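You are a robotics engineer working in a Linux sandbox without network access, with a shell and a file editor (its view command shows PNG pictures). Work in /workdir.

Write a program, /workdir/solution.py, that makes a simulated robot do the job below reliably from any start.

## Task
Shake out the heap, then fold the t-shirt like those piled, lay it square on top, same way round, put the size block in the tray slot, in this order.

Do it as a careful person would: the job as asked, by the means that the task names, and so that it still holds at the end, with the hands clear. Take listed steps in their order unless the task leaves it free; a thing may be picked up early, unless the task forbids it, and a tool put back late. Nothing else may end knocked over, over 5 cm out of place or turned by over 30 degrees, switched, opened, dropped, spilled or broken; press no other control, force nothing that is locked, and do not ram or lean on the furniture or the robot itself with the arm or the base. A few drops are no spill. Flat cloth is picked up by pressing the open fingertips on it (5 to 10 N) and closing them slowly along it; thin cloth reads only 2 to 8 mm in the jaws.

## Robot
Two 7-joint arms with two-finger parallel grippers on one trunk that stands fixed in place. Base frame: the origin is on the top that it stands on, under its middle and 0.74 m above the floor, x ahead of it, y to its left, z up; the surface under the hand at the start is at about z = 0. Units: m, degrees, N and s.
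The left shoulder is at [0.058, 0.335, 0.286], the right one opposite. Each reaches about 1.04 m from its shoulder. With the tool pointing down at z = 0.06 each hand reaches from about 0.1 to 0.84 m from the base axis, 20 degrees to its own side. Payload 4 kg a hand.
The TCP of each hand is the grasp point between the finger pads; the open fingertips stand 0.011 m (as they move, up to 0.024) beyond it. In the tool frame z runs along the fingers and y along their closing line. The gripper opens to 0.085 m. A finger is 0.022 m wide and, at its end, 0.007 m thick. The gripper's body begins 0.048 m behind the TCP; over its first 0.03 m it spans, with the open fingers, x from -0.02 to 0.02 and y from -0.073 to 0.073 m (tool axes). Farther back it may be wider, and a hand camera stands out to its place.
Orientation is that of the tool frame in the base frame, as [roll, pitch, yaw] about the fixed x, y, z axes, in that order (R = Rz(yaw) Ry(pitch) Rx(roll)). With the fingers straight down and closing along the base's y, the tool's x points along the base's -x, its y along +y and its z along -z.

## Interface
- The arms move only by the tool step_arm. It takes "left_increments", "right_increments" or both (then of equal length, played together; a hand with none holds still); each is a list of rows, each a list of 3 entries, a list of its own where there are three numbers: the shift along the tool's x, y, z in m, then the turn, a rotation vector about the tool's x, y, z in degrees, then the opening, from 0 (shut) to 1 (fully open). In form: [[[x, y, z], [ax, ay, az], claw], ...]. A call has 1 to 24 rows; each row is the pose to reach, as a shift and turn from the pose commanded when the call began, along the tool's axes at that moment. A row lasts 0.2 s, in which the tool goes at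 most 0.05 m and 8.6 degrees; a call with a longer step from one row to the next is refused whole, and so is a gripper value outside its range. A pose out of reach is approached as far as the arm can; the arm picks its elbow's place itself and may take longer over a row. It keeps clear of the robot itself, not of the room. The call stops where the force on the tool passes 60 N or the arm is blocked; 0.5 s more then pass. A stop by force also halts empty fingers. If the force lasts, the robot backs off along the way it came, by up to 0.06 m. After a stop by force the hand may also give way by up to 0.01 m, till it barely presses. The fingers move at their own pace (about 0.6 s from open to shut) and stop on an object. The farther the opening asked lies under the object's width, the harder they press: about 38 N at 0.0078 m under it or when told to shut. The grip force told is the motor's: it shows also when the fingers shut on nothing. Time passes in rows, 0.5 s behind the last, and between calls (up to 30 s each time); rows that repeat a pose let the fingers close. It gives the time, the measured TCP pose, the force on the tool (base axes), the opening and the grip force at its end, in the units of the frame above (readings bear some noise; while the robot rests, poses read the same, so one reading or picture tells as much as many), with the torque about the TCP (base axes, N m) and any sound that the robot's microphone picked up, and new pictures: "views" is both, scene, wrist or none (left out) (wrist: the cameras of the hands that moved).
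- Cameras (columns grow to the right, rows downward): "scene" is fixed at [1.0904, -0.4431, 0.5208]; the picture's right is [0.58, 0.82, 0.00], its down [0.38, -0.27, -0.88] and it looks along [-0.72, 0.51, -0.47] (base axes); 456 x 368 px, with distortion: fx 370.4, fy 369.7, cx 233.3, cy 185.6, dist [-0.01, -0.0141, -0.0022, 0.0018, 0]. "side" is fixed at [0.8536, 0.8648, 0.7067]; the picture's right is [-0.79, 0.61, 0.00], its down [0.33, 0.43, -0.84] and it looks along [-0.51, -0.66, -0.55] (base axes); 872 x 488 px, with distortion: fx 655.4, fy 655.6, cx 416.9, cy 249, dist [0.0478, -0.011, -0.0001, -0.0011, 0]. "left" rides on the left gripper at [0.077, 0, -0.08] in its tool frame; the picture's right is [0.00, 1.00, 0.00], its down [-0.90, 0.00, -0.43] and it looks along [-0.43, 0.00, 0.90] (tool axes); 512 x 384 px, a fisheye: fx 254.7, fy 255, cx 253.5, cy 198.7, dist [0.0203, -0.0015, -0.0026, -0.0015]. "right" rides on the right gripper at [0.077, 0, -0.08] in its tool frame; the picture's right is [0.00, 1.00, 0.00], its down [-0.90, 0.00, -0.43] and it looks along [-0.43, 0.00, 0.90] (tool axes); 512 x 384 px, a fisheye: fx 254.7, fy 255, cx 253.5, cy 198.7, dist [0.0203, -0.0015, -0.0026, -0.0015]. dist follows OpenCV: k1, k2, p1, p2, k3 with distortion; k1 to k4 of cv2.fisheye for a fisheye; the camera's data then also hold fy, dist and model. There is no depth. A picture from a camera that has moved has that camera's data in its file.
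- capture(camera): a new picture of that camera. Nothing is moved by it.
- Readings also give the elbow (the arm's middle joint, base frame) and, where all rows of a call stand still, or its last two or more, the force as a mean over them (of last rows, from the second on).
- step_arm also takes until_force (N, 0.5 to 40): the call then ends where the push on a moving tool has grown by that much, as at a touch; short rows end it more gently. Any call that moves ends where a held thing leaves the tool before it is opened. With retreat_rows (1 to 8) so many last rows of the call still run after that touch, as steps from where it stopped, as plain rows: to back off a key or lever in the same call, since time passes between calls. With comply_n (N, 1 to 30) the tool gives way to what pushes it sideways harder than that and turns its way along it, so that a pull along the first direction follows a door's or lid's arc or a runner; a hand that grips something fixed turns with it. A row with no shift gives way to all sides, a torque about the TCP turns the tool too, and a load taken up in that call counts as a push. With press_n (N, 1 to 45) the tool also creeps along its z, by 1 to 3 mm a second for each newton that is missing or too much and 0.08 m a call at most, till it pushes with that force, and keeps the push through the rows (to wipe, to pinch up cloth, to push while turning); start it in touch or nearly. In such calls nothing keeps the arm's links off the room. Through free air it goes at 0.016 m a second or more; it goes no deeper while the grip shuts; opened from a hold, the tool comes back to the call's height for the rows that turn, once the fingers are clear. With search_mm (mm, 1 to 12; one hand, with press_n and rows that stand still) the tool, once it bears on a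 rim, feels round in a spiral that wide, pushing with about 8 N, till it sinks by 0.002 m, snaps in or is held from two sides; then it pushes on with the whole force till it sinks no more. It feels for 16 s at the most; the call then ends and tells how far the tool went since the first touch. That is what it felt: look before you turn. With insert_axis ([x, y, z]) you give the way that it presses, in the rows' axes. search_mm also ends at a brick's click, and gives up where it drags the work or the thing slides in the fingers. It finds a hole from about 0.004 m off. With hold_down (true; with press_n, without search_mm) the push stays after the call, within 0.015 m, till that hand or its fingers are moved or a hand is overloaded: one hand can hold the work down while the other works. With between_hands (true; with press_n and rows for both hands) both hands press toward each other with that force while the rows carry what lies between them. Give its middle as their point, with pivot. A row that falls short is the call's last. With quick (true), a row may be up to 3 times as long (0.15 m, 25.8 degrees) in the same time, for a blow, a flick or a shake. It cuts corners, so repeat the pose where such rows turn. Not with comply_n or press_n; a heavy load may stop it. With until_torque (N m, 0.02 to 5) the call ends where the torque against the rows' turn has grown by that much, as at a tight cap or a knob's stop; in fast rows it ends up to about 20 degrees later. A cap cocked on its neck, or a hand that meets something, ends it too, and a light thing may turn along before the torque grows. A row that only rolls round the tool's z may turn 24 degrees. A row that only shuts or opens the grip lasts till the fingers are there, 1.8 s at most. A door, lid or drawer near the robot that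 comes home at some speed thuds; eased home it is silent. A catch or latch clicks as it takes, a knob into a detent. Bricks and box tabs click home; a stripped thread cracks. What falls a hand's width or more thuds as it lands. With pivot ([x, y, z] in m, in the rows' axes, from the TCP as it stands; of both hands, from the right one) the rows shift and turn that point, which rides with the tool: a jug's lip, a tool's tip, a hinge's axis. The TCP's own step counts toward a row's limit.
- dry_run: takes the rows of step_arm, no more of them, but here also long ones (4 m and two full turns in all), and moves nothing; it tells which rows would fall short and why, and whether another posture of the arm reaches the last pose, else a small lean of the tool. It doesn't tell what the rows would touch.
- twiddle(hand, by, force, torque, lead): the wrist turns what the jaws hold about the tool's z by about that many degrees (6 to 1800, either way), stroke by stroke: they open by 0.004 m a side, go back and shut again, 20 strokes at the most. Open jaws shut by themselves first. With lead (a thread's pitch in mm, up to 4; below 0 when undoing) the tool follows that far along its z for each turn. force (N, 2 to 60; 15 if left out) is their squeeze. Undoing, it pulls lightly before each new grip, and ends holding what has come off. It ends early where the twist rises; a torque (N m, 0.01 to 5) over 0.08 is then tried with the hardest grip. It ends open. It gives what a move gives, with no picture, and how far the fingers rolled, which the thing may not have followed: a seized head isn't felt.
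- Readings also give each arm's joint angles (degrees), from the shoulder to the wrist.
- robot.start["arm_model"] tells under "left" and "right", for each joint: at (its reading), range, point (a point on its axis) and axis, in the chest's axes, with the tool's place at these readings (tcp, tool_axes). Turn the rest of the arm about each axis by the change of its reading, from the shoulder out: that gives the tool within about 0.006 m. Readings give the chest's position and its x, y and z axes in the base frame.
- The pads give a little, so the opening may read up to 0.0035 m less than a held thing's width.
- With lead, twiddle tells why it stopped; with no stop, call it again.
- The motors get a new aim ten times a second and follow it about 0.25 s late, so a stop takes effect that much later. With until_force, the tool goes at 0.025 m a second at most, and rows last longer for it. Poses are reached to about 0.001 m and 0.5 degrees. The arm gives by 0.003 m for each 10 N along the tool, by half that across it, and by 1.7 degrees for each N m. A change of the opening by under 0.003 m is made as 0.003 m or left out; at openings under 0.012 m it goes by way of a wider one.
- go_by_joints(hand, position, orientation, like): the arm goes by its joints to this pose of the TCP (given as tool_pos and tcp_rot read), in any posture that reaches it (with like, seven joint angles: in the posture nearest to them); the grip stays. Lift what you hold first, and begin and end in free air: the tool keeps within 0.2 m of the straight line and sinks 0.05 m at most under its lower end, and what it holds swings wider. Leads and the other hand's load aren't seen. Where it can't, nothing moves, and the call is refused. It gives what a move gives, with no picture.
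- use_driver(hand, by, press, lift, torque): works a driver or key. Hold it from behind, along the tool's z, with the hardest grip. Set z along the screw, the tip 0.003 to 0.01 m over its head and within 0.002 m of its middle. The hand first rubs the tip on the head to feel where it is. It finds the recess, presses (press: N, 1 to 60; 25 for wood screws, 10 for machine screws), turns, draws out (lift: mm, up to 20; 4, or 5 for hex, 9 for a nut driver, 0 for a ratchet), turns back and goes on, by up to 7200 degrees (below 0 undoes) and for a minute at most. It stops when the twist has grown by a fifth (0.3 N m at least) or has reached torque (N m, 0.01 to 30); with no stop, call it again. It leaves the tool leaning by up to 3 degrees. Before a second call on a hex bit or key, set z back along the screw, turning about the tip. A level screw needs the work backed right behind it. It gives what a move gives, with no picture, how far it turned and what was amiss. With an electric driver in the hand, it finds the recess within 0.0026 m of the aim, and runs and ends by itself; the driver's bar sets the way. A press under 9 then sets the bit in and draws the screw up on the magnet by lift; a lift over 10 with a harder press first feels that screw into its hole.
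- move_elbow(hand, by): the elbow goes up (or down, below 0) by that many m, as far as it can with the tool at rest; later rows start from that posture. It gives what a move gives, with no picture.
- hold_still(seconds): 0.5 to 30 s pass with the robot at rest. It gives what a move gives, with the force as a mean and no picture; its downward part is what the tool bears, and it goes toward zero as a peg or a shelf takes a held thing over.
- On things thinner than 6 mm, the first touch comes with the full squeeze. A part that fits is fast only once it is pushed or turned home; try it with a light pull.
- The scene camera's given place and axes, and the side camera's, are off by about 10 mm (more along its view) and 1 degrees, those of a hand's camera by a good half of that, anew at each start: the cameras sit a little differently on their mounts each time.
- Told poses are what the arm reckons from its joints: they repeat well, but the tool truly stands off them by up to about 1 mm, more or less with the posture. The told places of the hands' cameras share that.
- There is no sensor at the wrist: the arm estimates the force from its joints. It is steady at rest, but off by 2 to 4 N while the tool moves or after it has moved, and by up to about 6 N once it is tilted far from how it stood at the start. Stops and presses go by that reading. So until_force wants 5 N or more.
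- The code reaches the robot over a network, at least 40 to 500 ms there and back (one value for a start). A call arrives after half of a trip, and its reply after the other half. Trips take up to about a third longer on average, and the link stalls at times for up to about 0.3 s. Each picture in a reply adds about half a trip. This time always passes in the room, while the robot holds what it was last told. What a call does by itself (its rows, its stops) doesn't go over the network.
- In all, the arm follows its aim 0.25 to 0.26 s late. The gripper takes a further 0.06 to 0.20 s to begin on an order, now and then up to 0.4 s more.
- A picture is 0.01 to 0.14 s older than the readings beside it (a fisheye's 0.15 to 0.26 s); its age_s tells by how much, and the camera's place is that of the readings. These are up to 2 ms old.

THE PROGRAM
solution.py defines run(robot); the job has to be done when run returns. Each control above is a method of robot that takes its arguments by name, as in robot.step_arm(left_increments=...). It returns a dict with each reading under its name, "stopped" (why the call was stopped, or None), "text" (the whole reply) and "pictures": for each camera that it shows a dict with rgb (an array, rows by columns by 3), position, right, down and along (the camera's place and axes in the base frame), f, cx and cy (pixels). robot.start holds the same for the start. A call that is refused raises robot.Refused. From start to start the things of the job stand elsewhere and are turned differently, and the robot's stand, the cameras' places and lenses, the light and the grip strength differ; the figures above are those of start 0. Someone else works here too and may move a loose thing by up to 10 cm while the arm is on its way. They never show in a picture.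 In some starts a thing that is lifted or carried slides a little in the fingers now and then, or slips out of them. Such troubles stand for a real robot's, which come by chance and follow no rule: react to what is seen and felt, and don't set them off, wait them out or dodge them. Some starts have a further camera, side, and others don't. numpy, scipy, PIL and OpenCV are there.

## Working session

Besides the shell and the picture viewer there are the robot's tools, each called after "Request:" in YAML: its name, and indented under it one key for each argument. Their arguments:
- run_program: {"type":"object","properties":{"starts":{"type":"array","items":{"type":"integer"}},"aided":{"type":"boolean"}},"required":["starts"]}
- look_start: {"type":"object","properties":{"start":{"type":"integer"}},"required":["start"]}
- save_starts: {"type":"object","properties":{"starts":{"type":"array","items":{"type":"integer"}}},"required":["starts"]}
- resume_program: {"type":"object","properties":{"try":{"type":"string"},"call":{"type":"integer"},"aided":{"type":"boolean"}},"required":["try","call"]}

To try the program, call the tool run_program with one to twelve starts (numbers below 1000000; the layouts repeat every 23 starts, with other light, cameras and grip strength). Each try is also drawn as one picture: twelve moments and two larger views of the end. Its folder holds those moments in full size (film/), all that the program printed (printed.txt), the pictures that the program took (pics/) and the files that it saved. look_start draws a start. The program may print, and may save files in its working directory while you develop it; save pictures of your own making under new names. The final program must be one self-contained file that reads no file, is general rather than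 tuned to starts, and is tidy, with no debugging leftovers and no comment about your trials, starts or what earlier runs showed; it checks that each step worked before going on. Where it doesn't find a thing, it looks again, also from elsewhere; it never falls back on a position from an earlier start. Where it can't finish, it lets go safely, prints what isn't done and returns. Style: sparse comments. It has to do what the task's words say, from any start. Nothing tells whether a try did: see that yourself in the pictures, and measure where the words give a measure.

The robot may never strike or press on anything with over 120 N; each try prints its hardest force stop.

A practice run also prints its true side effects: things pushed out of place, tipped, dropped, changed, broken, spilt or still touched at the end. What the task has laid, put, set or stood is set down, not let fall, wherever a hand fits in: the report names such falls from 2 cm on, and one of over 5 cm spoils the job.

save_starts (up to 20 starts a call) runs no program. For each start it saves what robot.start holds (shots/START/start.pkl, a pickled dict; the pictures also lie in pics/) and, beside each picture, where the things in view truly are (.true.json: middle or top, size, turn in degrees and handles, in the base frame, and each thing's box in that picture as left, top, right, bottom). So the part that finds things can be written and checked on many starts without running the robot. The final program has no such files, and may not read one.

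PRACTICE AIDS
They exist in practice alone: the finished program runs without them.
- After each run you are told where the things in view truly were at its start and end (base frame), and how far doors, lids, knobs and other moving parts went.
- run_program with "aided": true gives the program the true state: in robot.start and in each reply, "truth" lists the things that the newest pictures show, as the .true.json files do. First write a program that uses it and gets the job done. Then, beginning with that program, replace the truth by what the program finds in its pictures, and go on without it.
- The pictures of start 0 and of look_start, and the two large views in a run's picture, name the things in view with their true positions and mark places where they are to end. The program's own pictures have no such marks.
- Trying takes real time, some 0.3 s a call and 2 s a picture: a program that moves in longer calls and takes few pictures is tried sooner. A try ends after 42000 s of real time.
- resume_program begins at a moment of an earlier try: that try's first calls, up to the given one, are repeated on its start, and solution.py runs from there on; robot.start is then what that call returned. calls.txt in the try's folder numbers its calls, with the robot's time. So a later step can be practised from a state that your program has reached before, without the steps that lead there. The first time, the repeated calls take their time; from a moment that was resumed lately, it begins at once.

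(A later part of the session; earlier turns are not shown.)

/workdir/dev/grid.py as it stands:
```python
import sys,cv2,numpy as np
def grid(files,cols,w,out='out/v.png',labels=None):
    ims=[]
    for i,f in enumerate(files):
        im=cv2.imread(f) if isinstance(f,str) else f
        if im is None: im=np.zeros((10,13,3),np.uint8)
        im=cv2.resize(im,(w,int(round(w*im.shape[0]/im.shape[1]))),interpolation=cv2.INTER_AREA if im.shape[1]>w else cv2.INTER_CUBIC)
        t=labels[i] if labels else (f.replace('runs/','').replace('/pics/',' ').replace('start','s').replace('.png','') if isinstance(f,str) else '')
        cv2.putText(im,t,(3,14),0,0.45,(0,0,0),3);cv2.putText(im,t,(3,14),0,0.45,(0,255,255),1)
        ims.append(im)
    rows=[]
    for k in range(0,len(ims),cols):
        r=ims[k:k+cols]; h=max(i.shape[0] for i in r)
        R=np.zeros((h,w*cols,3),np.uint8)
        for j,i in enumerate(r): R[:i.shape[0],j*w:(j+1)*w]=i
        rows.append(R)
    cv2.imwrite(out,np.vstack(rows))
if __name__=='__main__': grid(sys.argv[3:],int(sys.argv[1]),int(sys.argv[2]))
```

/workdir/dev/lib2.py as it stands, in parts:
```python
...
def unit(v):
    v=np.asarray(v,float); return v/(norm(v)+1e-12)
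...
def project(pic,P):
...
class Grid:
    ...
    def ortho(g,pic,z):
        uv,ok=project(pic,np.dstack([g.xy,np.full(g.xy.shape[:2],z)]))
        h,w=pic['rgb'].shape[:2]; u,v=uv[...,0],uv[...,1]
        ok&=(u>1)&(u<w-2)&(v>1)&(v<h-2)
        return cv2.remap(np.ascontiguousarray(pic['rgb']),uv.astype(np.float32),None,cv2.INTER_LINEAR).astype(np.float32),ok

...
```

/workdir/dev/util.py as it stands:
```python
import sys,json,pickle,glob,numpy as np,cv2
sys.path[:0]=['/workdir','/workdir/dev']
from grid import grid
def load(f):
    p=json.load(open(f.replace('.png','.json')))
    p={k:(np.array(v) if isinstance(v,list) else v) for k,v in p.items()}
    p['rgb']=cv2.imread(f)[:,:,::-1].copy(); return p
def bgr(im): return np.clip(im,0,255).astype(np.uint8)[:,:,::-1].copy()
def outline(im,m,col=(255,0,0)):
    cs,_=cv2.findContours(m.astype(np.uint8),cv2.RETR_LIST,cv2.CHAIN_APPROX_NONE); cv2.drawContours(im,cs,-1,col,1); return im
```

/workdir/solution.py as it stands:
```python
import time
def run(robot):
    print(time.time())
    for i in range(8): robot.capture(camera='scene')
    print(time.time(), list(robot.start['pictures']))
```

View /workdir/start0/pics/000_side.png

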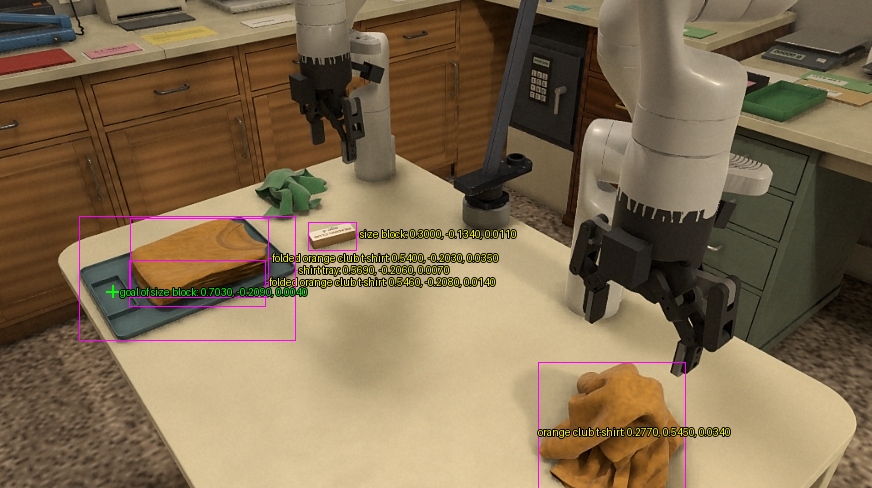

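```bash
cd /workdir; cat dev/v5.py; cat dev/fake.py dev/t1.py; cat shots/0/pics/*side*.true.json | head -c 3500; ls runs/005_start7 runs/005_start7/film; cat runs/005_start7/log.txt | grep -v "^      " | cut -c1-260
```

```text
from util import *
import lib2 as S
for name,ks in (('a',[0,2,6,13,15,17]),('b',[1,7,8,9,22,12])):
  ims=[];lab=[]
  for k in ks:
    sh=pickle.load(open(f'runs/005_start{k}/shots.pkl','rb'))
    yc=float([l for l in open(f'runs/005_start{k}/log.txt') if ' yc ' in l][0].split()[-1])
    L=[s for s in sh if s['cam'] in S.HANDS and s['tag'] in('trail','second','round0','round1')]
    for s in L:
        g=S.Grid(0.12,0.74,yc-0.31,yc+0.31,0.0017)
        im=bgr(g.ortho(s['pic'],0.006)[0])
        x=[x for x in s['truth'] if x['name']=='orange club t-shirt'][0]
        for p,t in zip(x['own_corners']+[x['neck']],['H','h','S','s','N']):
            u=((np.array(p[:2])-g.o)/g.res)[::-1].astype(int); cv2.circle(im,tuple(u.tolist()),2,(255,0,0),-1); cv2.putText(im,t,(int(u[0])+3,int(u[1])),0,0.45,(255,0,0),1)
        ims.append(im); lab.append(f"{k} {s['tag']} {x['lies_open']}")
  grid(ims,4 if name=='a' else 5,340,f'out/{name}.png',lab)
"""Kinematic stand-in for the robot: checks row limits and catches coding errors."""
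import pickle, json, numpy as np, sys
from scipy.spatial.transform import Rotation as Rot
class Fake:
    class Refused(Exception): pass
    def __init__(s,k,draw=None):
        s.start=pickle.load(open(f'/workdir/shots/{k}/start.pkl','rb'))
        T={}
        for c in ('scene','side','left','right'):
            for x in json.load(open(f'/workdir/shots/{k}/pics/000_{c}.true.json'))['things']: T[x['name']]=x
        s.truth=list(T.values()); s.start['truth']=s.truth
        s.r={a:b for a,b in s.start.items() if a!='pictures'}; s.draw=draw; s.rows=0
    def _set(s,h,P,R):
        s.r[h+'_tool_pos']=np.round(P,4).tolist(); s.r[h+'_tcp_rot']=Rot.from_matrix(R).as_euler('xyz',degrees=True).tolist()
    def step_arm(s,quick=False,**kw):
        s.r=dict(s.r); n=0
        for h in ('left','right'):
            rows=kw.get(h+'_increments')
            if rows is None: continue
            assert 1<=len(rows)<=24; n=len(rows)
            P=np.array(s.r[h+'_tool_pos']); R=Rot.from_euler('xyz',s.r[h+'_tcp_rot'],degrees=True).as_matrix()
            p0,r0=np.zeros(3),Rot.identity(); m=3 if quick else 1; sg=-1 if h=='left' else 1; j=list(s.r[h+'_joint angles'])
            sh=np.array([0.06,0.33*-sg])
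            for p,rv,c in rows:
                r=Rot.from_rotvec(rv,degrees=True); d=(r0.inv()*r).as_rotvec(degrees=True)
                if np.linalg.norm(np.array(p)-p0)>0.05*m or np.linalg.norm(d)>8.6*m: raise s.Refused(f'{h} step {np.linalg.norm(np.array(p)-p0)} {np.linalg.norm(d)}')
                a=(P+R@p0)[:2]-sh; b=(P+R@p)[:2]-sh
                j[6]+=sg*(-d[2]-np.degrees(np.arctan2(a[0]*b[1]-a[1]*b[0],a@b)))
                if abs(j[6])>175: print('J7 limit',h,j[6])
                W=P+R@p-0.3095*(R@r.as_matrix())[:,2]-np.r_[sh,0.286]
                if not 0.243<np.linalg.norm(W)<0.735: print('REACH',h,np.round(P+R@p,3),round(np.linalg.norm(W),3))
                p0,r0=np.array(p),r
            s._set(h,P+R@p0,R@r0.as_matrix()); s.r[h+'_joint angles']=j
            s.r[h+'_gripper_width']=max(0.004,c*0.085)
        s.r['t']+=0.2*n+0.8
        return s.r
    def go_by_joints(s,hand,position,orientation,like=None):
        s.r=dict(s.r); s._set(hand,np.array(position),Rot.from_euler('xyz',orientation,degrees=True).as_matrix()); s.r[hand+'_joint angles']=like; return s.r
    def hold_still(s,seconds): return s.r
    def capture(s,camera):
        p=dict(s.start['pictures'][camera])
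        if camera in('left','right'):
            P=np.array(s.r[camera+'_tool_pos']); R=Rot.from_euler('xyz',s.r[camera+'_tcp_rot'],degrees=True).as_matrix()
            p.update(position=P+R@[0.077,0,-0.08],right=R@[0,1,0],down=R@[-0.9023,0,-0.4311],along=R@[-0.4311,0,0.9023])
            if s.draw: p['rgb']=s.draw(p)
        return dict(s.r,pictures={camera:p},truth=s.truth)
import sys,os; sys.path[:0]=['/workdir','/workdir/dev']; os.chdir('/tmp')
import solution as S, fake, numpy as np, cv2
for k in S.VAR:
    def draw(p):
        im=np.zeros((384,512,3),np.uint8)+np.uint8([220,205,160])
        y=J.yc if hasattr(J,'yc') else 0
        uv,_=S.project(p,[[0.3,y-0.2,0],[0.5,y-0.18,0],[0.5,y+0.2,0],[0.3,y+0.18,0]])
        cv2.fillPoly(im,[uv.astype(np.int32)],(190,120,30)); return im
    f=fake.Fake(k,draw); J=S.Job(f); J.run(); print(k,J.yc,f.r['t'],J.b.n)
{"time_s": 0.0, "things": [{"name": "orange club t-shirt", "centre": [0.277, 0.545, 0.034], "corners": [[0.334, 0.634, 0.002], [0.155, 0.508, 0.006], [0.223, 0.45, 0.013], [0.388, 0.528, 0.009]], "top_z": 0.12, "own_corners": [[0.254, 0.48, 0.002], [0.273, 0.532, 0.001], [0.375, 0.54, 0.001], [0.18, 0.517, 0.005]], "lies_open": 0.21, "neck": [0.313, 0.63, 0.002], "box": [538, 362, 685, 504]}, {"name": "size block", "centre": [0.3, -0.134, 0.011], "size": [0.09, 0.034, 0.022], "yaw": -12.0, "tilt": 0, "foot_top_z": [0.0, 0.022], "box": [308, 222, 356, 250]}, {"name": "tray slot", "top": [0.703, -0.209, 0.004], "size": [0.11, 0.044], "yaw": 89.0}, {"name": "folded orange club t-shirt", "centre": [0.54, -0.203, 0.035], "size": [0.189, 0.229, 0.021], "yaw": 90.0, "tilt": 0, "foot_top_z": [0.025, 0.046], "box": [130, 218, 268, 297]}, {"name": "folded orange club t-shirt", "centre": [0.546, -0.208, 0.014], "size": [0.189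, 0.229, 0.021], "yaw": 87.0, "tilt": 0, "foot_top_z": [0.004, 0.025], "box": [129, 260, 265, 306]}, {"name": "shirt tray", "centre": [0.569, -0.206, 0.007], "size": [0.25, 0.325, 0.014], "yaw": 89.0, "tilt": 0, "foot_top_z": [0.0, 0.014], "box": [79, 216, 295, 340]}]}runs/005_start7:
calls.txt
film
film.png
log.txt
pics
printed.txt
shots.pkl
solution.py

runs/005_start7/film:
00_0s.png
01_14s.png
02_30s.png
03_36s.png
04_49s.png
05_59s.png
06_71s.png
07_81s.png
08_92s.png
09_107s.png
10_117s.png
11_128s.png
[1|7.4|13] joints left  
[2|13.8|24] joints right  
[4|13.8|28] yc 0.0
[5|17.1|33] survey(6)  
[8|20.9|44] survey(8)  
[11|23.2|53] park(3)  
[12|25.2|57] over(5)  
[13|30.4|160] grab(5)  
[14|35.7|341] hang(7)  
[15|35.7|349] TRUTH hang {'own_corners': [[0.451, -0.127, 0.19], [0.447, -0.041, 0.187], [0.361, -0.033, 0.128], [0.385, -0.139, 0.127]], 'neck': [0.344, -0.079, 0.165], 'top_z': 0.395, 'lies_open': 0.14}
[16|40.0|484] trail(12)  
[17|40.0|494] TRUTH trail {'own_corners': [[0.451, 0.085, 0.004], [0.454, 0.171, 0.001], [0.351, 0.103, 0.001], [0.398, 0.018, 0.009]], 'neck': [0.349, 0.094, 0.015], 'top_z': 0.081, 'lies_open': 0.23}
[17|40.0|494] tip [0.410625 0.01175 ] 0.23020208513390975
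[18|42.6|609] over(7)  
[19|44.9|776] down(4)  
[20|48.8|1036] pinch(7)  
[21|51.4|1191] let go(5)  
[22|53.7|1291] hang(6)  
[23|53.7|1300] TRUTH hang {'own_corners': [[0.421, 0.156, 0.177], [0.46, 0.295, 0.029], [0.391, 0.257, 0.041], [0.409, 0.184, 0.468]], 'neck': [0.389, 0.169, 0.26], 'top_z': 0.493, 'lies_open': 0.13}
[24|58.7|1643] trail(15)  
[25|58.7|1661] TRUTH trail {'own_corners': [[0.41, -0.009, 0.001], [0.46, 0.23, 0.002], [0.388, 0.181, 0.001], [0.405, -0.271, 0.043]], 'neck': [0.411, -0.018, 0.012], 'top_z': 0.061, 'lies_open': 0.45}
[25|58.7|1661] tip [0.460625 0.22025 ] 0.4831078761519011
[26|61.3|1806] over(6)  
[27|62.8|1904] down(4)  
[28|71.2|2492] pinch(7)  
[29|73.2|2581] lift(6)  
[30|76.0|2726] stretch(7) stopped in row 6 (right hand): the force on the tool changed by as much as was asked; the commanded pose now lies on the row's line, as far along as the tool got 
[30|76.0|2726] dist 0.5124028737713574
[31|80.8|3028] shake(12)  
[34|80.8|3094] TRUTH pair {'own_corners': [[0.249, 0.032, 0.203], [0.233, 0.272, 0.383], [0.216, 0.113, 0.087], [0.226, -0.273, 0.375]], 'neck': [0.21, -0.129, 0.172], 'top_z': 0.393, 'lies_open': 0.17}
[35|86.2|3402] lay(14)  
[36|89.1|3469] release(5)  
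[37|92.4|3479] clear(7)  
[39|92.4|3485] TRUTH second {'own_corners': [[0.513, 0.034, 0.002], [0.693, 0.257, 0.003], [0.378, 0.12, 0.008], [0.681, -0.262, 0.003]], 'neck': [0.458, -0.126, 0.002], 'top_z': 0.022, 'lies_open': 0.7}
[39|92.4|3485] pair [array([0.693, 0.257]), array([0.513, 0.034])] 0.2865815765187985
[40|96.0|3494] over(6)  
[41|98.4|3525] down(4)  
[42|106.7|3810] pinch(7)  
[43|109.0|3874] lift(7)  
[44|112.4|3941] stretch(8) stopped in row 7 (right hand): the force on the tool changed by as much as was asked; the commanded pose now lies on the row's line, as far along as the tool got 
[44|112.4|3941] dist 0.3026030068055783
[45|116.7|4021] shake(11)  
[48|116.7|4044] TRUTH pair {'own_corners': [[0.69, 0.114, 0.175], [0.685, 0.166, 0.438], [0.657, -0.12, 0.295], [0.682, -0.154, 0.12]], 'neck': [0.696, -0.239, 0.327], 'top_z': 0.461, 'lies_open': 0.13}
[49|122.6|4138] lay(15)  
[50|124.9|4173] release(5)  
[51|127.6|4181] clear(6)  
[53|127.6|4185] TRUTH round0 {'own_corners': [[0.498, 0.11, 0.012], [0.205, 0.163, 0.002], [0.344, -0.112, 0.001], [0.536, -0.228, 0.005]], 'neck': [0.326, -0.193, 0.002], 'top_z': 0.039, 'lies_open': 0.69}
```

```bash
cd /workdir/dev; cd ..; python dev/v5.py; ls out
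```

```text
a.png
b.png
m_a.png
m_b.png
m_s.png
v.png
```

View /workdir/out/b.png

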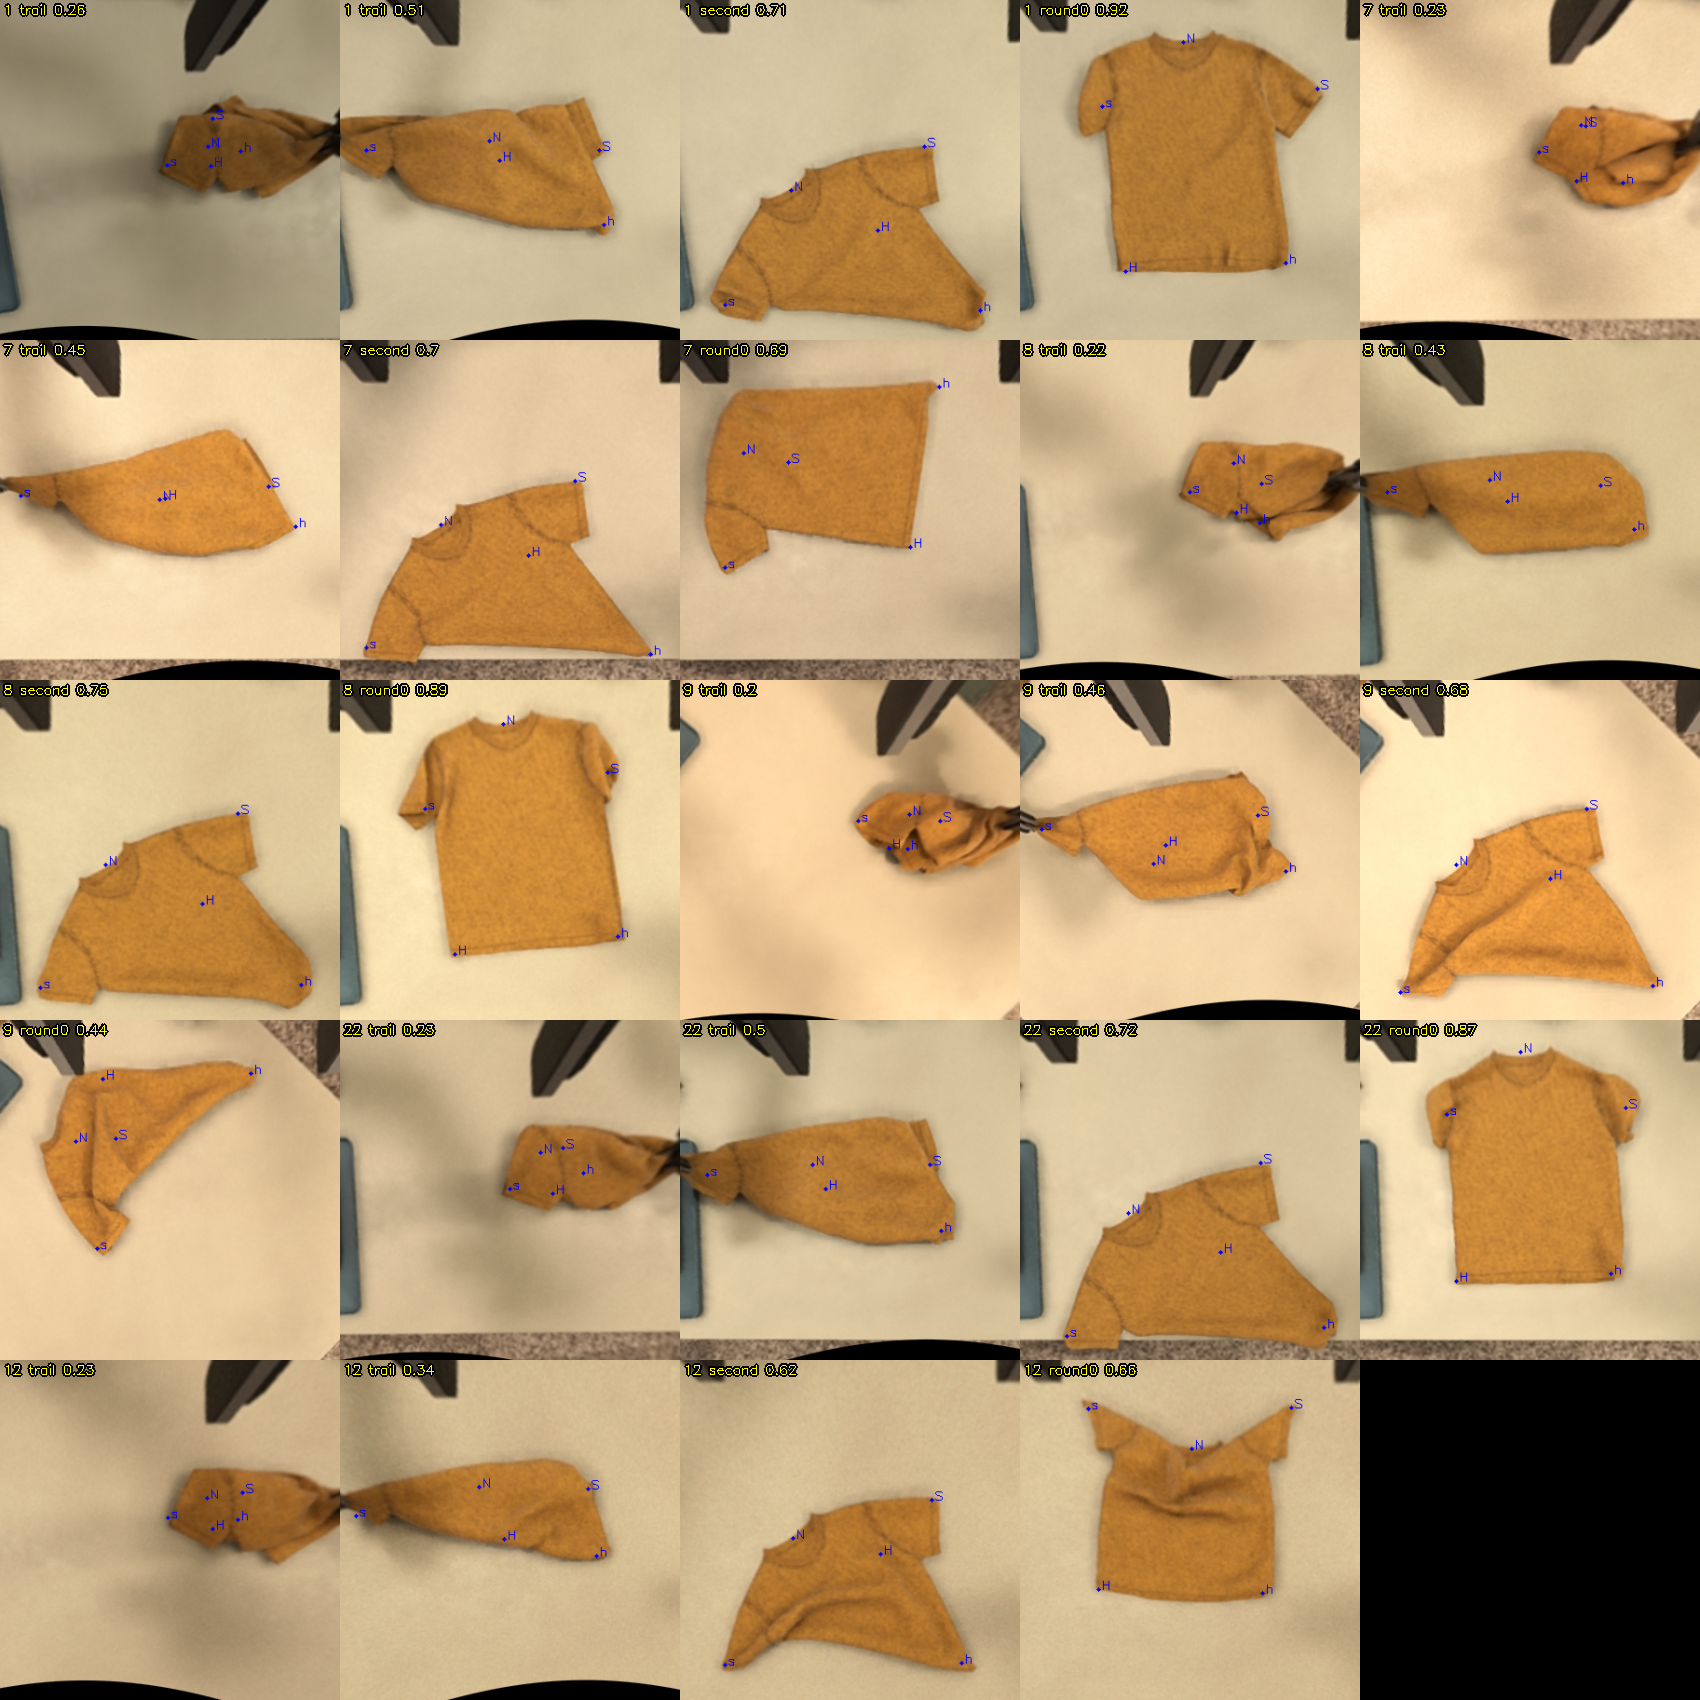

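```bash
cd /workdir; python - <<'E'
import re,glob,ast
for f in sorted(glob.glob('runs/005_*/log.txt')):
    L=open(f).read().split('\n')
    ent=[]
    for i,l in enumerate(L):
        m=re.match(r'\[(\d+)\|([\d.]+)\|(\d+)\] (\S+)',l)
        if m and i+2<len(L) and L[i+1].startswith('      '): ent.append((float(m[2]),int(m[3]),m[4],L[i+1],L[i+2],l))
    for a,b in zip(ent,ent[1:]):
        if b[2].startswith('pinch'):
            s=''
            for k in (3,4):
                qa=ast.literal_eval(a[k][a[k].index('['):a[k].index(']')+1]); qb=ast.literal_eval(b[k][b[k].index('['):b[k].index(']')+1])
                if qa[6]!=qb[6]:
                    Fa=ast.literal_eval(a[k].split(' F ')[1].split(' w ')[0]); Fb=ast.literal_eval(b[k].split(' F ')[1].split(' w ')[0])
                    s+=' | %s z %.3f->%.3f Fz %.1f->%.1f w %s'%(a[k].strip()[0],qa[2],qb[2],Fa[2],Fb[2],b[k].split(' w ')[1].split(' j ')[0])
            print(f[14:16],'%.1f'%(b[0]-a[0]),b[1]-a[1],s,b[5][25:130])
E
cat runs/006_start1/log.txt runs/007_start8/log.txt 2>/dev/null| cut -c1-200 | head -30
```

```text
0/ 8.1 304  | l z 0.033->0.029 Fz 1.5->6.3 w 0.0048 37.5 
0/ 5.6 385  | r z 0.033->0.028 Fz 1.1->8.1 w 0.004 37.9 
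0/ 12.2 597  | l z 0.033->0.030 Fz 2.5->7.3 w 0.0059 20.7 | r z 0.032->0.026 Fz -0.4->6.2 w 0.0033 16.3 
1/ 12.5 777  | r z 0.032->0.026 Fz 0.4->7.0 w 0.0032 8.6 
1/ 3.5 155  | l z 0.032->0.027 Fz 1.1->6.2 w 0.0044 16.1 
1/ 8.0 323  | l z 0.033->0.026 Fz 1.1->8.2 w 0.002 25.6 | r z 0.031->0.026 Fz 1.8->6.3 w 0.0024 12.8  
12 3.5 274  | r z 0.034->0.026 Fz -3.2->5.9 w 0.0036 25.5 
12 8.6 438  | l z 0.033->0.028 Fz 0.4->7.2 w 0.004 39.9 
12 10.1 448  | l z 0.033->0.026 Fz -0.7->7.4 w 0.0044 9.4 | r z 0.032->0.027 Fz 1.3->6.5 w 0.0036 39.7  
13 3.9 170  | l z 0.033->0.030 Fz 0.9->5.5 w 0.0071 11.1 
13 3.5 260  | r z 0.034->0.031 Fz 2.4->7.4 w 0.008 12.2 
13 8.8 537  | l z 0.033->0.031 Fz 2.4->7.7 w 0.004 8.0 | r z 0.032->0.027 Fz 1.7->6.3 w 0.0063 12.3 
15 3.6 144  | l z 0.032->0.028 Fz -1.5->6.9 w 0.0038 23.0 
15 8.7 669  | r z 0.034->0.030 Fz 0.9->7.3 w 0.0066 9.6 
15 12.4 627  | l z 0.033->0.028 Fz 0.4->6.6 w 0.0066 10.4 | r z 0.032->0.026 Fz -0.5->7.1 w 0.0038 8.6 
17 8.5 342  | l z 0.033->0.031 Fz 3.3->7.0 w 0.0065 14.4 
17 7.8 490  | r z 0.034->0.028 Fz -0.4->7.2 w 0.0049 8.8 
17 8.1 417  | l z 0.033->0.028 Fz 2.7->6.5 w 0.0032 6.1 | r z 0.032->0.032 Fz 2.0->6.9 w 0.0088 17.6 
2/ 3.3 137  | l z 0.033->0.030 Fz 1.4->7.5 w 0.0076 16.3 
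2/ 5.1 361  | r z 0.034->0.028 Fz -0.7->8.2 w 0.0036 27.1 
2/ 8.0 427  | l z 0.034->0.032 Fz 0.9->7.8 w 0.0044 7.8 | r z 0.032->0.026 Fz -1.3->6.3 w 0.0036 26.8 
22 7.9 588  | r z 0.031->0.026 Fz 0.4->7.2 w 0.0037 10.9 
22 7.9 408  | l z 0.033->0.027 Fz -1.9->8.0 w 0.0078 4.4 
22 8.3 327  | l z 0.032->0.026 Fz 0.1->8.1 w 0.0033 38.1 | r z 0.032->0.026 Fz 0.3->7.4 w 0.0037 37.9  
6/ 3.5 153  | l z 0.032->0.031 Fz 1.4->6.9 w 0.0053 43.4 
6/ 7.5 648  | r z 0.032->0.031 Fz 3.1->6.8 w 0.0061 18.5 
6/ 8.3 573  | l z 0.033->0.032 Fz 1.5->7.1 w 0.0065 25.3 | r z 0.034->0.031 Fz 2.6->7.2 w 0.0061 21.8 
7/ 3.9 260  | r z 0.034->0.026 Fz -0.9->7.0 w 0.0033 43.6 
7/ 8.4 588  | l z 0.033->0.026 Fz 0.5->6.9 w 0.0024 10.8 
7/ 8.3 285  | l z 0.032->0.024 Fz -3.1->7.7 w 0.0036 14.4 | r z 0.033->0.027 Fz -0.8->6.5 w 0.0036 15.8  
8/ 4.2 309  | r z 0.034->0.026 Fz 1.3->7.3 w 0.0024 32.8 
8/ 4.8 214  | l z 0.034->0.026 Fz 0.8->8.2 w 0.0044 30.3 
8/ 8.4 331  | l z 0.032->0.026 Fz 1.2->7.2 w 0.004 12.2 | r z 0.032->0.026 Fz 1.4->7.0 w 0.0024 9.5  
9/ 7.5 496  | r z 0.032->0.027 Fz 0.7->6.4 w 0.0036 27.7 
9/ 7.6 345  | l z 0.033->0.027 Fz 0.5->6.9 w 0.0036 11.8 
9/ 4.1 182  | l z 0.032->0.027 Fz 0.9->8.3 w 0.0048 25.4 | r z 0.032->0.028 Fz -1.7->7.4 w 0.0053 40.5 
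```

```bash
cd /workdir; cat > dev/v7.py <<'E'
from util import *
import lib2 as S
ims=[]
for k,tag in ((7,'second'),(1,'round0')):
    sh=pickle.load(open(f'runs/005_start{k}/shots.pkl','rb'))
    s=[s for s in sh if s['cam']=='left' and s['tag']==tag][0]
    x=[x for x in s['truth'] if x['name']=='orange club t-shirt'][0]; print(x)
    oc=np.array(x['own_corners'])[:,:2]; n=np.array(x['neck'][:2])
    v=S.unit(oc[2]-oc[3]) if tag=='second' else S.unit(oc[1]-oc[0]); u=np.array([v[1],-v[0]])
    if u@(n-oc[1])<0: u=-u
    g=S.Grid(-0.06,0.46,-0.28,0.28,0.0007); a=g.xy.copy()
    g.xy=n-a[...,:1]*u+a[...,1:]*v
    im=bgr(g.ortho(s['pic'],0.004)[0])
    for t in np.arange(-0.25,0.46,0.05):
        c=int((t+0.28)/0.0007); r=int((t+0.06)/0.0007)
        cv2.line(im,(c,0),(c,2000),(120,120,120),1); cv2.line(im,(0,r),(2000,r),(120,120,120),1)
        cv2.putText(im,'%.2f'%t,(c,730),0,0.4,(255,0,0)); cv2.putText(im,'%.2f'%t,(0,r),0,0.4,(255,0,0))
    ims.append(im)
grid(ims,2,800)
E
python dev/v7.py
```

```text
{'name': 'orange club t-shirt', 'centre': [0.579, -0.001, 0.005], 'corners': [[0.689, 0.261, 0.01], [0.378, 0.131, 0.008], [0.478, -0.172, 0.01], [0.691, -0.262, 0.002]], 'top_z': 0.022, 'own_corners': [[0.513, 0.034, 0.002], [0.693, 0.257, 0.003], [0.378, 0.12, 0.008], [0.681, -0.262, 0.003]], 'lies_open': 0.7, 'neck': [0.458, -0.126, 0.002]}
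{'name': 'orange club t-shirt', 'centre': [0.388, 0.279, 0.004], 'corners': [[0.602, 0.446, 0.002], [0.283, 0.505, 0.007], [0.245, 0.106, 0.017], [0.615, 0.147, 0.002]], 'top_z': 0.029, 'own_corners': [[0.615, 0.155, 0.011], [0.6, 0.447, 0.011], [0.283, 0.505, 0.007], [0.315, 0.113, 0.005]], 'lies_open': 0.92, 'neck': [0.198, 0.26, 0.002]}
```

View /workdir/out/v.png

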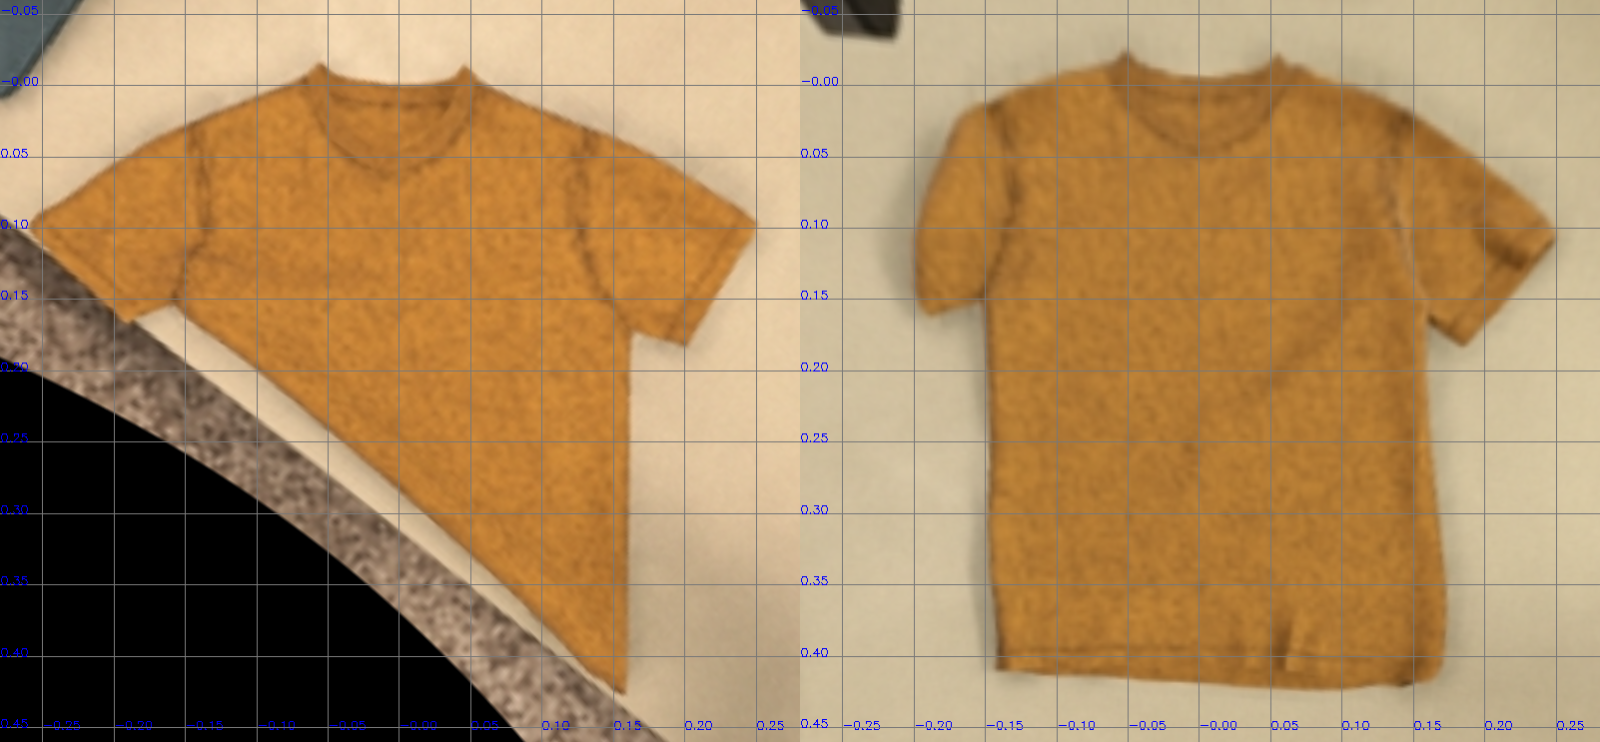

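```bash
cd /workdir; cat > dev/v8.py <<'E'
from util import *
import lib2 as S
ims=[];lab=[]
for k in (0,9,12,1):
    sh=pickle.load(open(f'runs/005_start{k}/shots.pkl','rb'))
    for s in [s for s in sh if s['tag']=='survey' and s['cam']=='right']:
        ims.append(bgr(s['pic']['rgb'])); lab.append(str(k))
grid(ims,3,512,labels=lab)
E
python dev/v8.py; python - <<'E'
import json,glob,numpy as np
for k in range(23):
    T={}
    for f in glob.glob(f'/workdir/shots/{k}/pics/*.true.json'):
        for x in json.load(open(f))['things']:
            n=x['name']
            if n.startswith('folded') and x['centre'][2]<0.03: continue
            T[n]=x
    g=lambda n:(T[n].get('centre',T[n].get('top'))[:2],T[n].get('yaw')) if n in T else None
    print(k,'pile',g('folded orange club t-shirt'),'slot',g('tray slot'),'block',g('size block'),'heap',g('orange club t-shirt'),[n for n in T if n not in('folded orange club t-shirt','tray slot','size block','orange club t-shirt','shirt tray')])
E
```

```text
0 pile ([0.54, -0.203], 90.0) slot ([0.703, -0.209], 89.0) block ([0.3, -0.134], -12.0) heap ([0.277, 0.545], None) []
1 pile ([0.517, -0.151], 101.0) slot ([0.678, -0.126], 100.0) block ([0.302, -0.176], 18.0) heap ([0.186, 0.61], None) []
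2 pile ([0.523, -0.201], 84.0) slot ([0.685, -0.224], 83.0) block ([0.325, -0.16], 84.0) heap ([0.262, 0.543], None) []
3 pile ([0.534, -0.198], 94.0) slot ([0.697, -0.193], 93.0) block ([0.323, -0.105], -91.0) heap ([0.214, 0.616], None) []
4 pile ([0.517, -0.198], 92.0) slot ([0.681, -0.199], 91.0) block ([0.312, -0.148], -44.0) heap ([0.192, 0.62], None) []
5 pile ([0.524, -0.14], 95.0) slot ([0.687, -0.132], 94.0) block ([0.332, -0.14], -91.0) heap ([0.203, 0.603], None) []
6 pile ([0.52, -0.414], 91.0) slot ([0.683, -0.419], 89.0) block ([0.304, -0.356], 121.0) heap ([0.316, 0.339], None) []
7 pile ([0.452, -0.456], 94.0) slot ([0.615, -0.452], 92.0) block ([0.247, -0.489], 22.0) heap ([0.241, 0.311], None) ['green cloth']
8 pile ([0.525, -0.261], 96.0) slot ([0.688, -0.251], 95.0) block ([0.297, -0.241], 8.0) heap ([0.214, 0.46], None) []
9 pile ([0.247, -0.154], 52.0) slot ([0.371, -0.261], 50.0) block ([0.087, -0.055], 45.0) heap ([0.56, 0.573], None) []
10 pile ([0.526, -0.27], 88.0) slot ([0.689, -0.281], 87.0) block ([0.296, -0.204], 8.0) heap ([0.291, 0.469], None) []
11 pile ([0.509, -0.148], 91.0) slot ([0.673, -0.151], 90.0) block ([0.298, -0.225], -177.0) heap ([0.191, 0.622], None) []
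12 pile ([0.522, -0.485], 93.0) slot ([0.685, -0.483], 92.0) block ([0.317, -0.425], 71.0) heap ([0.305, 0.288], None) []
13 pile ([0.511, -0.342], 92.0) slot ([0.674, -0.344], 90.0) block ([0.299, -0.366], 147.0) heap ([0.315, 0.38], None) []
14 pile None slot ([0.677, -0.287], 89.0) block ([0.326, -0.237], -105.0) heap ([0.277, 0.517], None) []
15 pile ([0.247, -0.199], 47.0) slot ([0.362, -0.316], 46.0) block ([0.093, -0.069], -110.0) heap ([0.629, 0.521], None) []
16 pile ([0.251, -0.189], 43.0) slot ([0.359, -0.312], 42.0) block ([0.133, -0.021], 59.0) heap ([0.629, 0.513], None) []
17 pile ([0.532, -0.183], 88.0) slot ([0.695, -0.196], 87.0) block ([0.3, -0.187], -56.0) heap ([0.292, 0.557], None) []
18 pile ([0.517, -0.161], 90.0) slot ([0.68, -0.167], 89.0) block ([0.297, -0.161], 20.0) heap ([0.29, 0.564], None) ['green cloth']
19 pile ([0.257, -0.203], 50.0) slot ([0.378, -0.313], 49.0) block ([0.116, -0.049], -173.0) heap ([0.601, 0.476], None) []
20 pile ([0.52, -0.151], 91.0) slot ([0.683, -0.153], 90.0) block ([0.324, -0.15], 57.0) heap ([0.282, 0.614], None) []
21 pile ([0.506, -0.149], 96.0) slot ([0.669, -0.139], 94.0) block ([0.312, -0.103], -83.0) heap ([0.284, 0.575], None) []
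22 pile ([0.472, -0.106], 94.0) slot ([0.635, -0.102], 93.0) block ([0.254, -0.059], -41.0) heap ([0.24, 0.625], None) []
```

View /workdir/out/v.png

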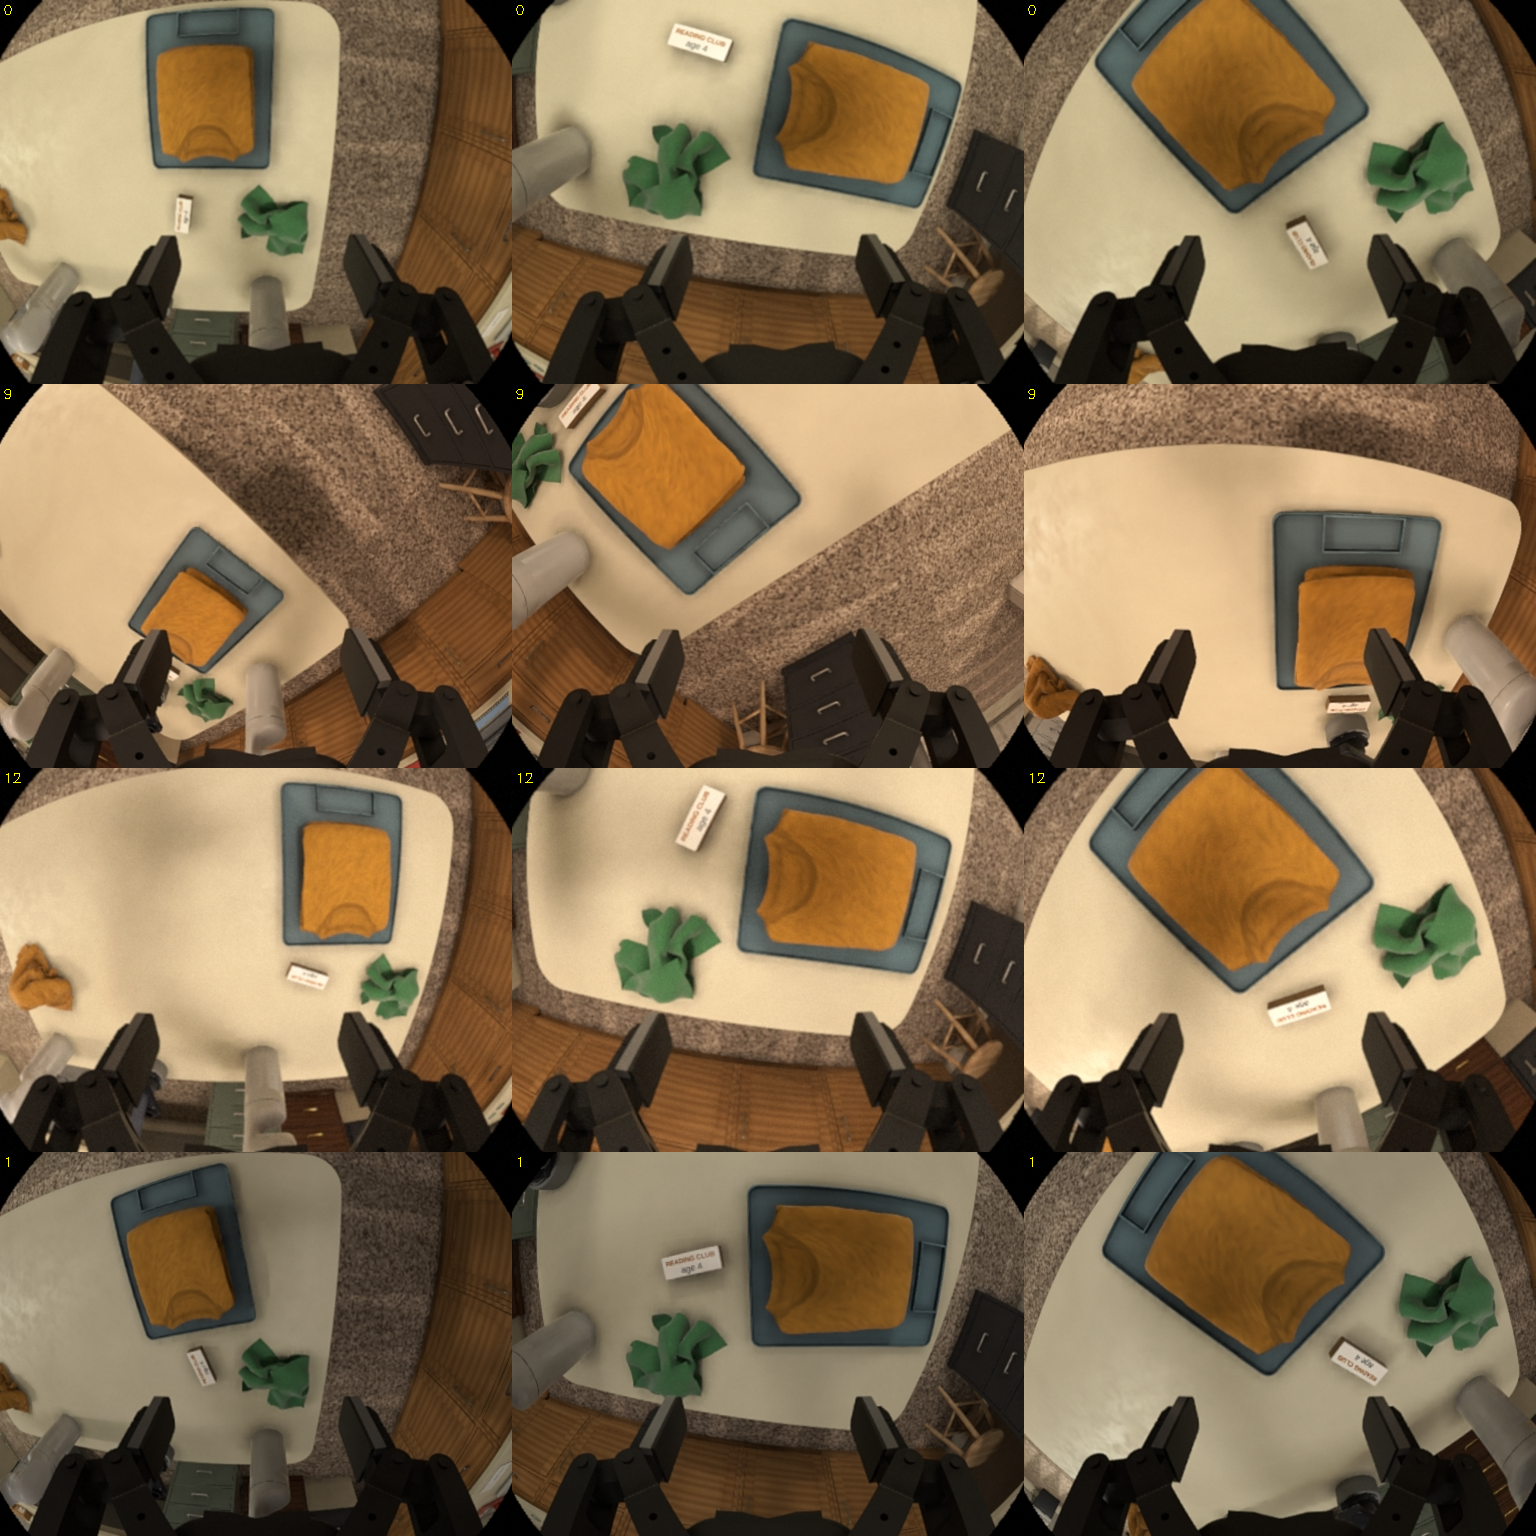

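```bash
cd /workdir; cat > dev/v9.py <<'E'
from util import *
import lib2 as S
ims=[];lab=[]
for k in (9,15,16,19,0,12):
    st=pickle.load(open(f'shots/{k}/start.pkl','rb'))
    for c in ('side','scene'):
        p=st['pictures'][c]
        uv,_=S.project(p,[0.03,-0.02,0.1]); w=150 if c=='side' else 75
        M=np.array([[200/w,0,200-uv[0]*200/w],[0,200/w,200-uv[1]*200/w]])
        im=cv2.warpAffine(bgr(p['rgb']),M,(400,400),flags=cv2.INTER_CUBIC)
        for z in (0,0.05,0.1,0.15,0.2):
            for x,y,col in ((0,0,(0,0,255)),(0.05,0,(0,255,0)),(0,-0.05,(255,0,0))):
                u,_=S.project(p,[x,y,z]); u=M@np.r_[u,1]; cv2.circle(im,tuple(u.astype(int).tolist()),2,col,-1)
        ims.append(im); lab.append(f'{k} {c}')
grid(ims,4,400,labels=lab)
E
python dev/v9.py
```

```text
(no output)
```

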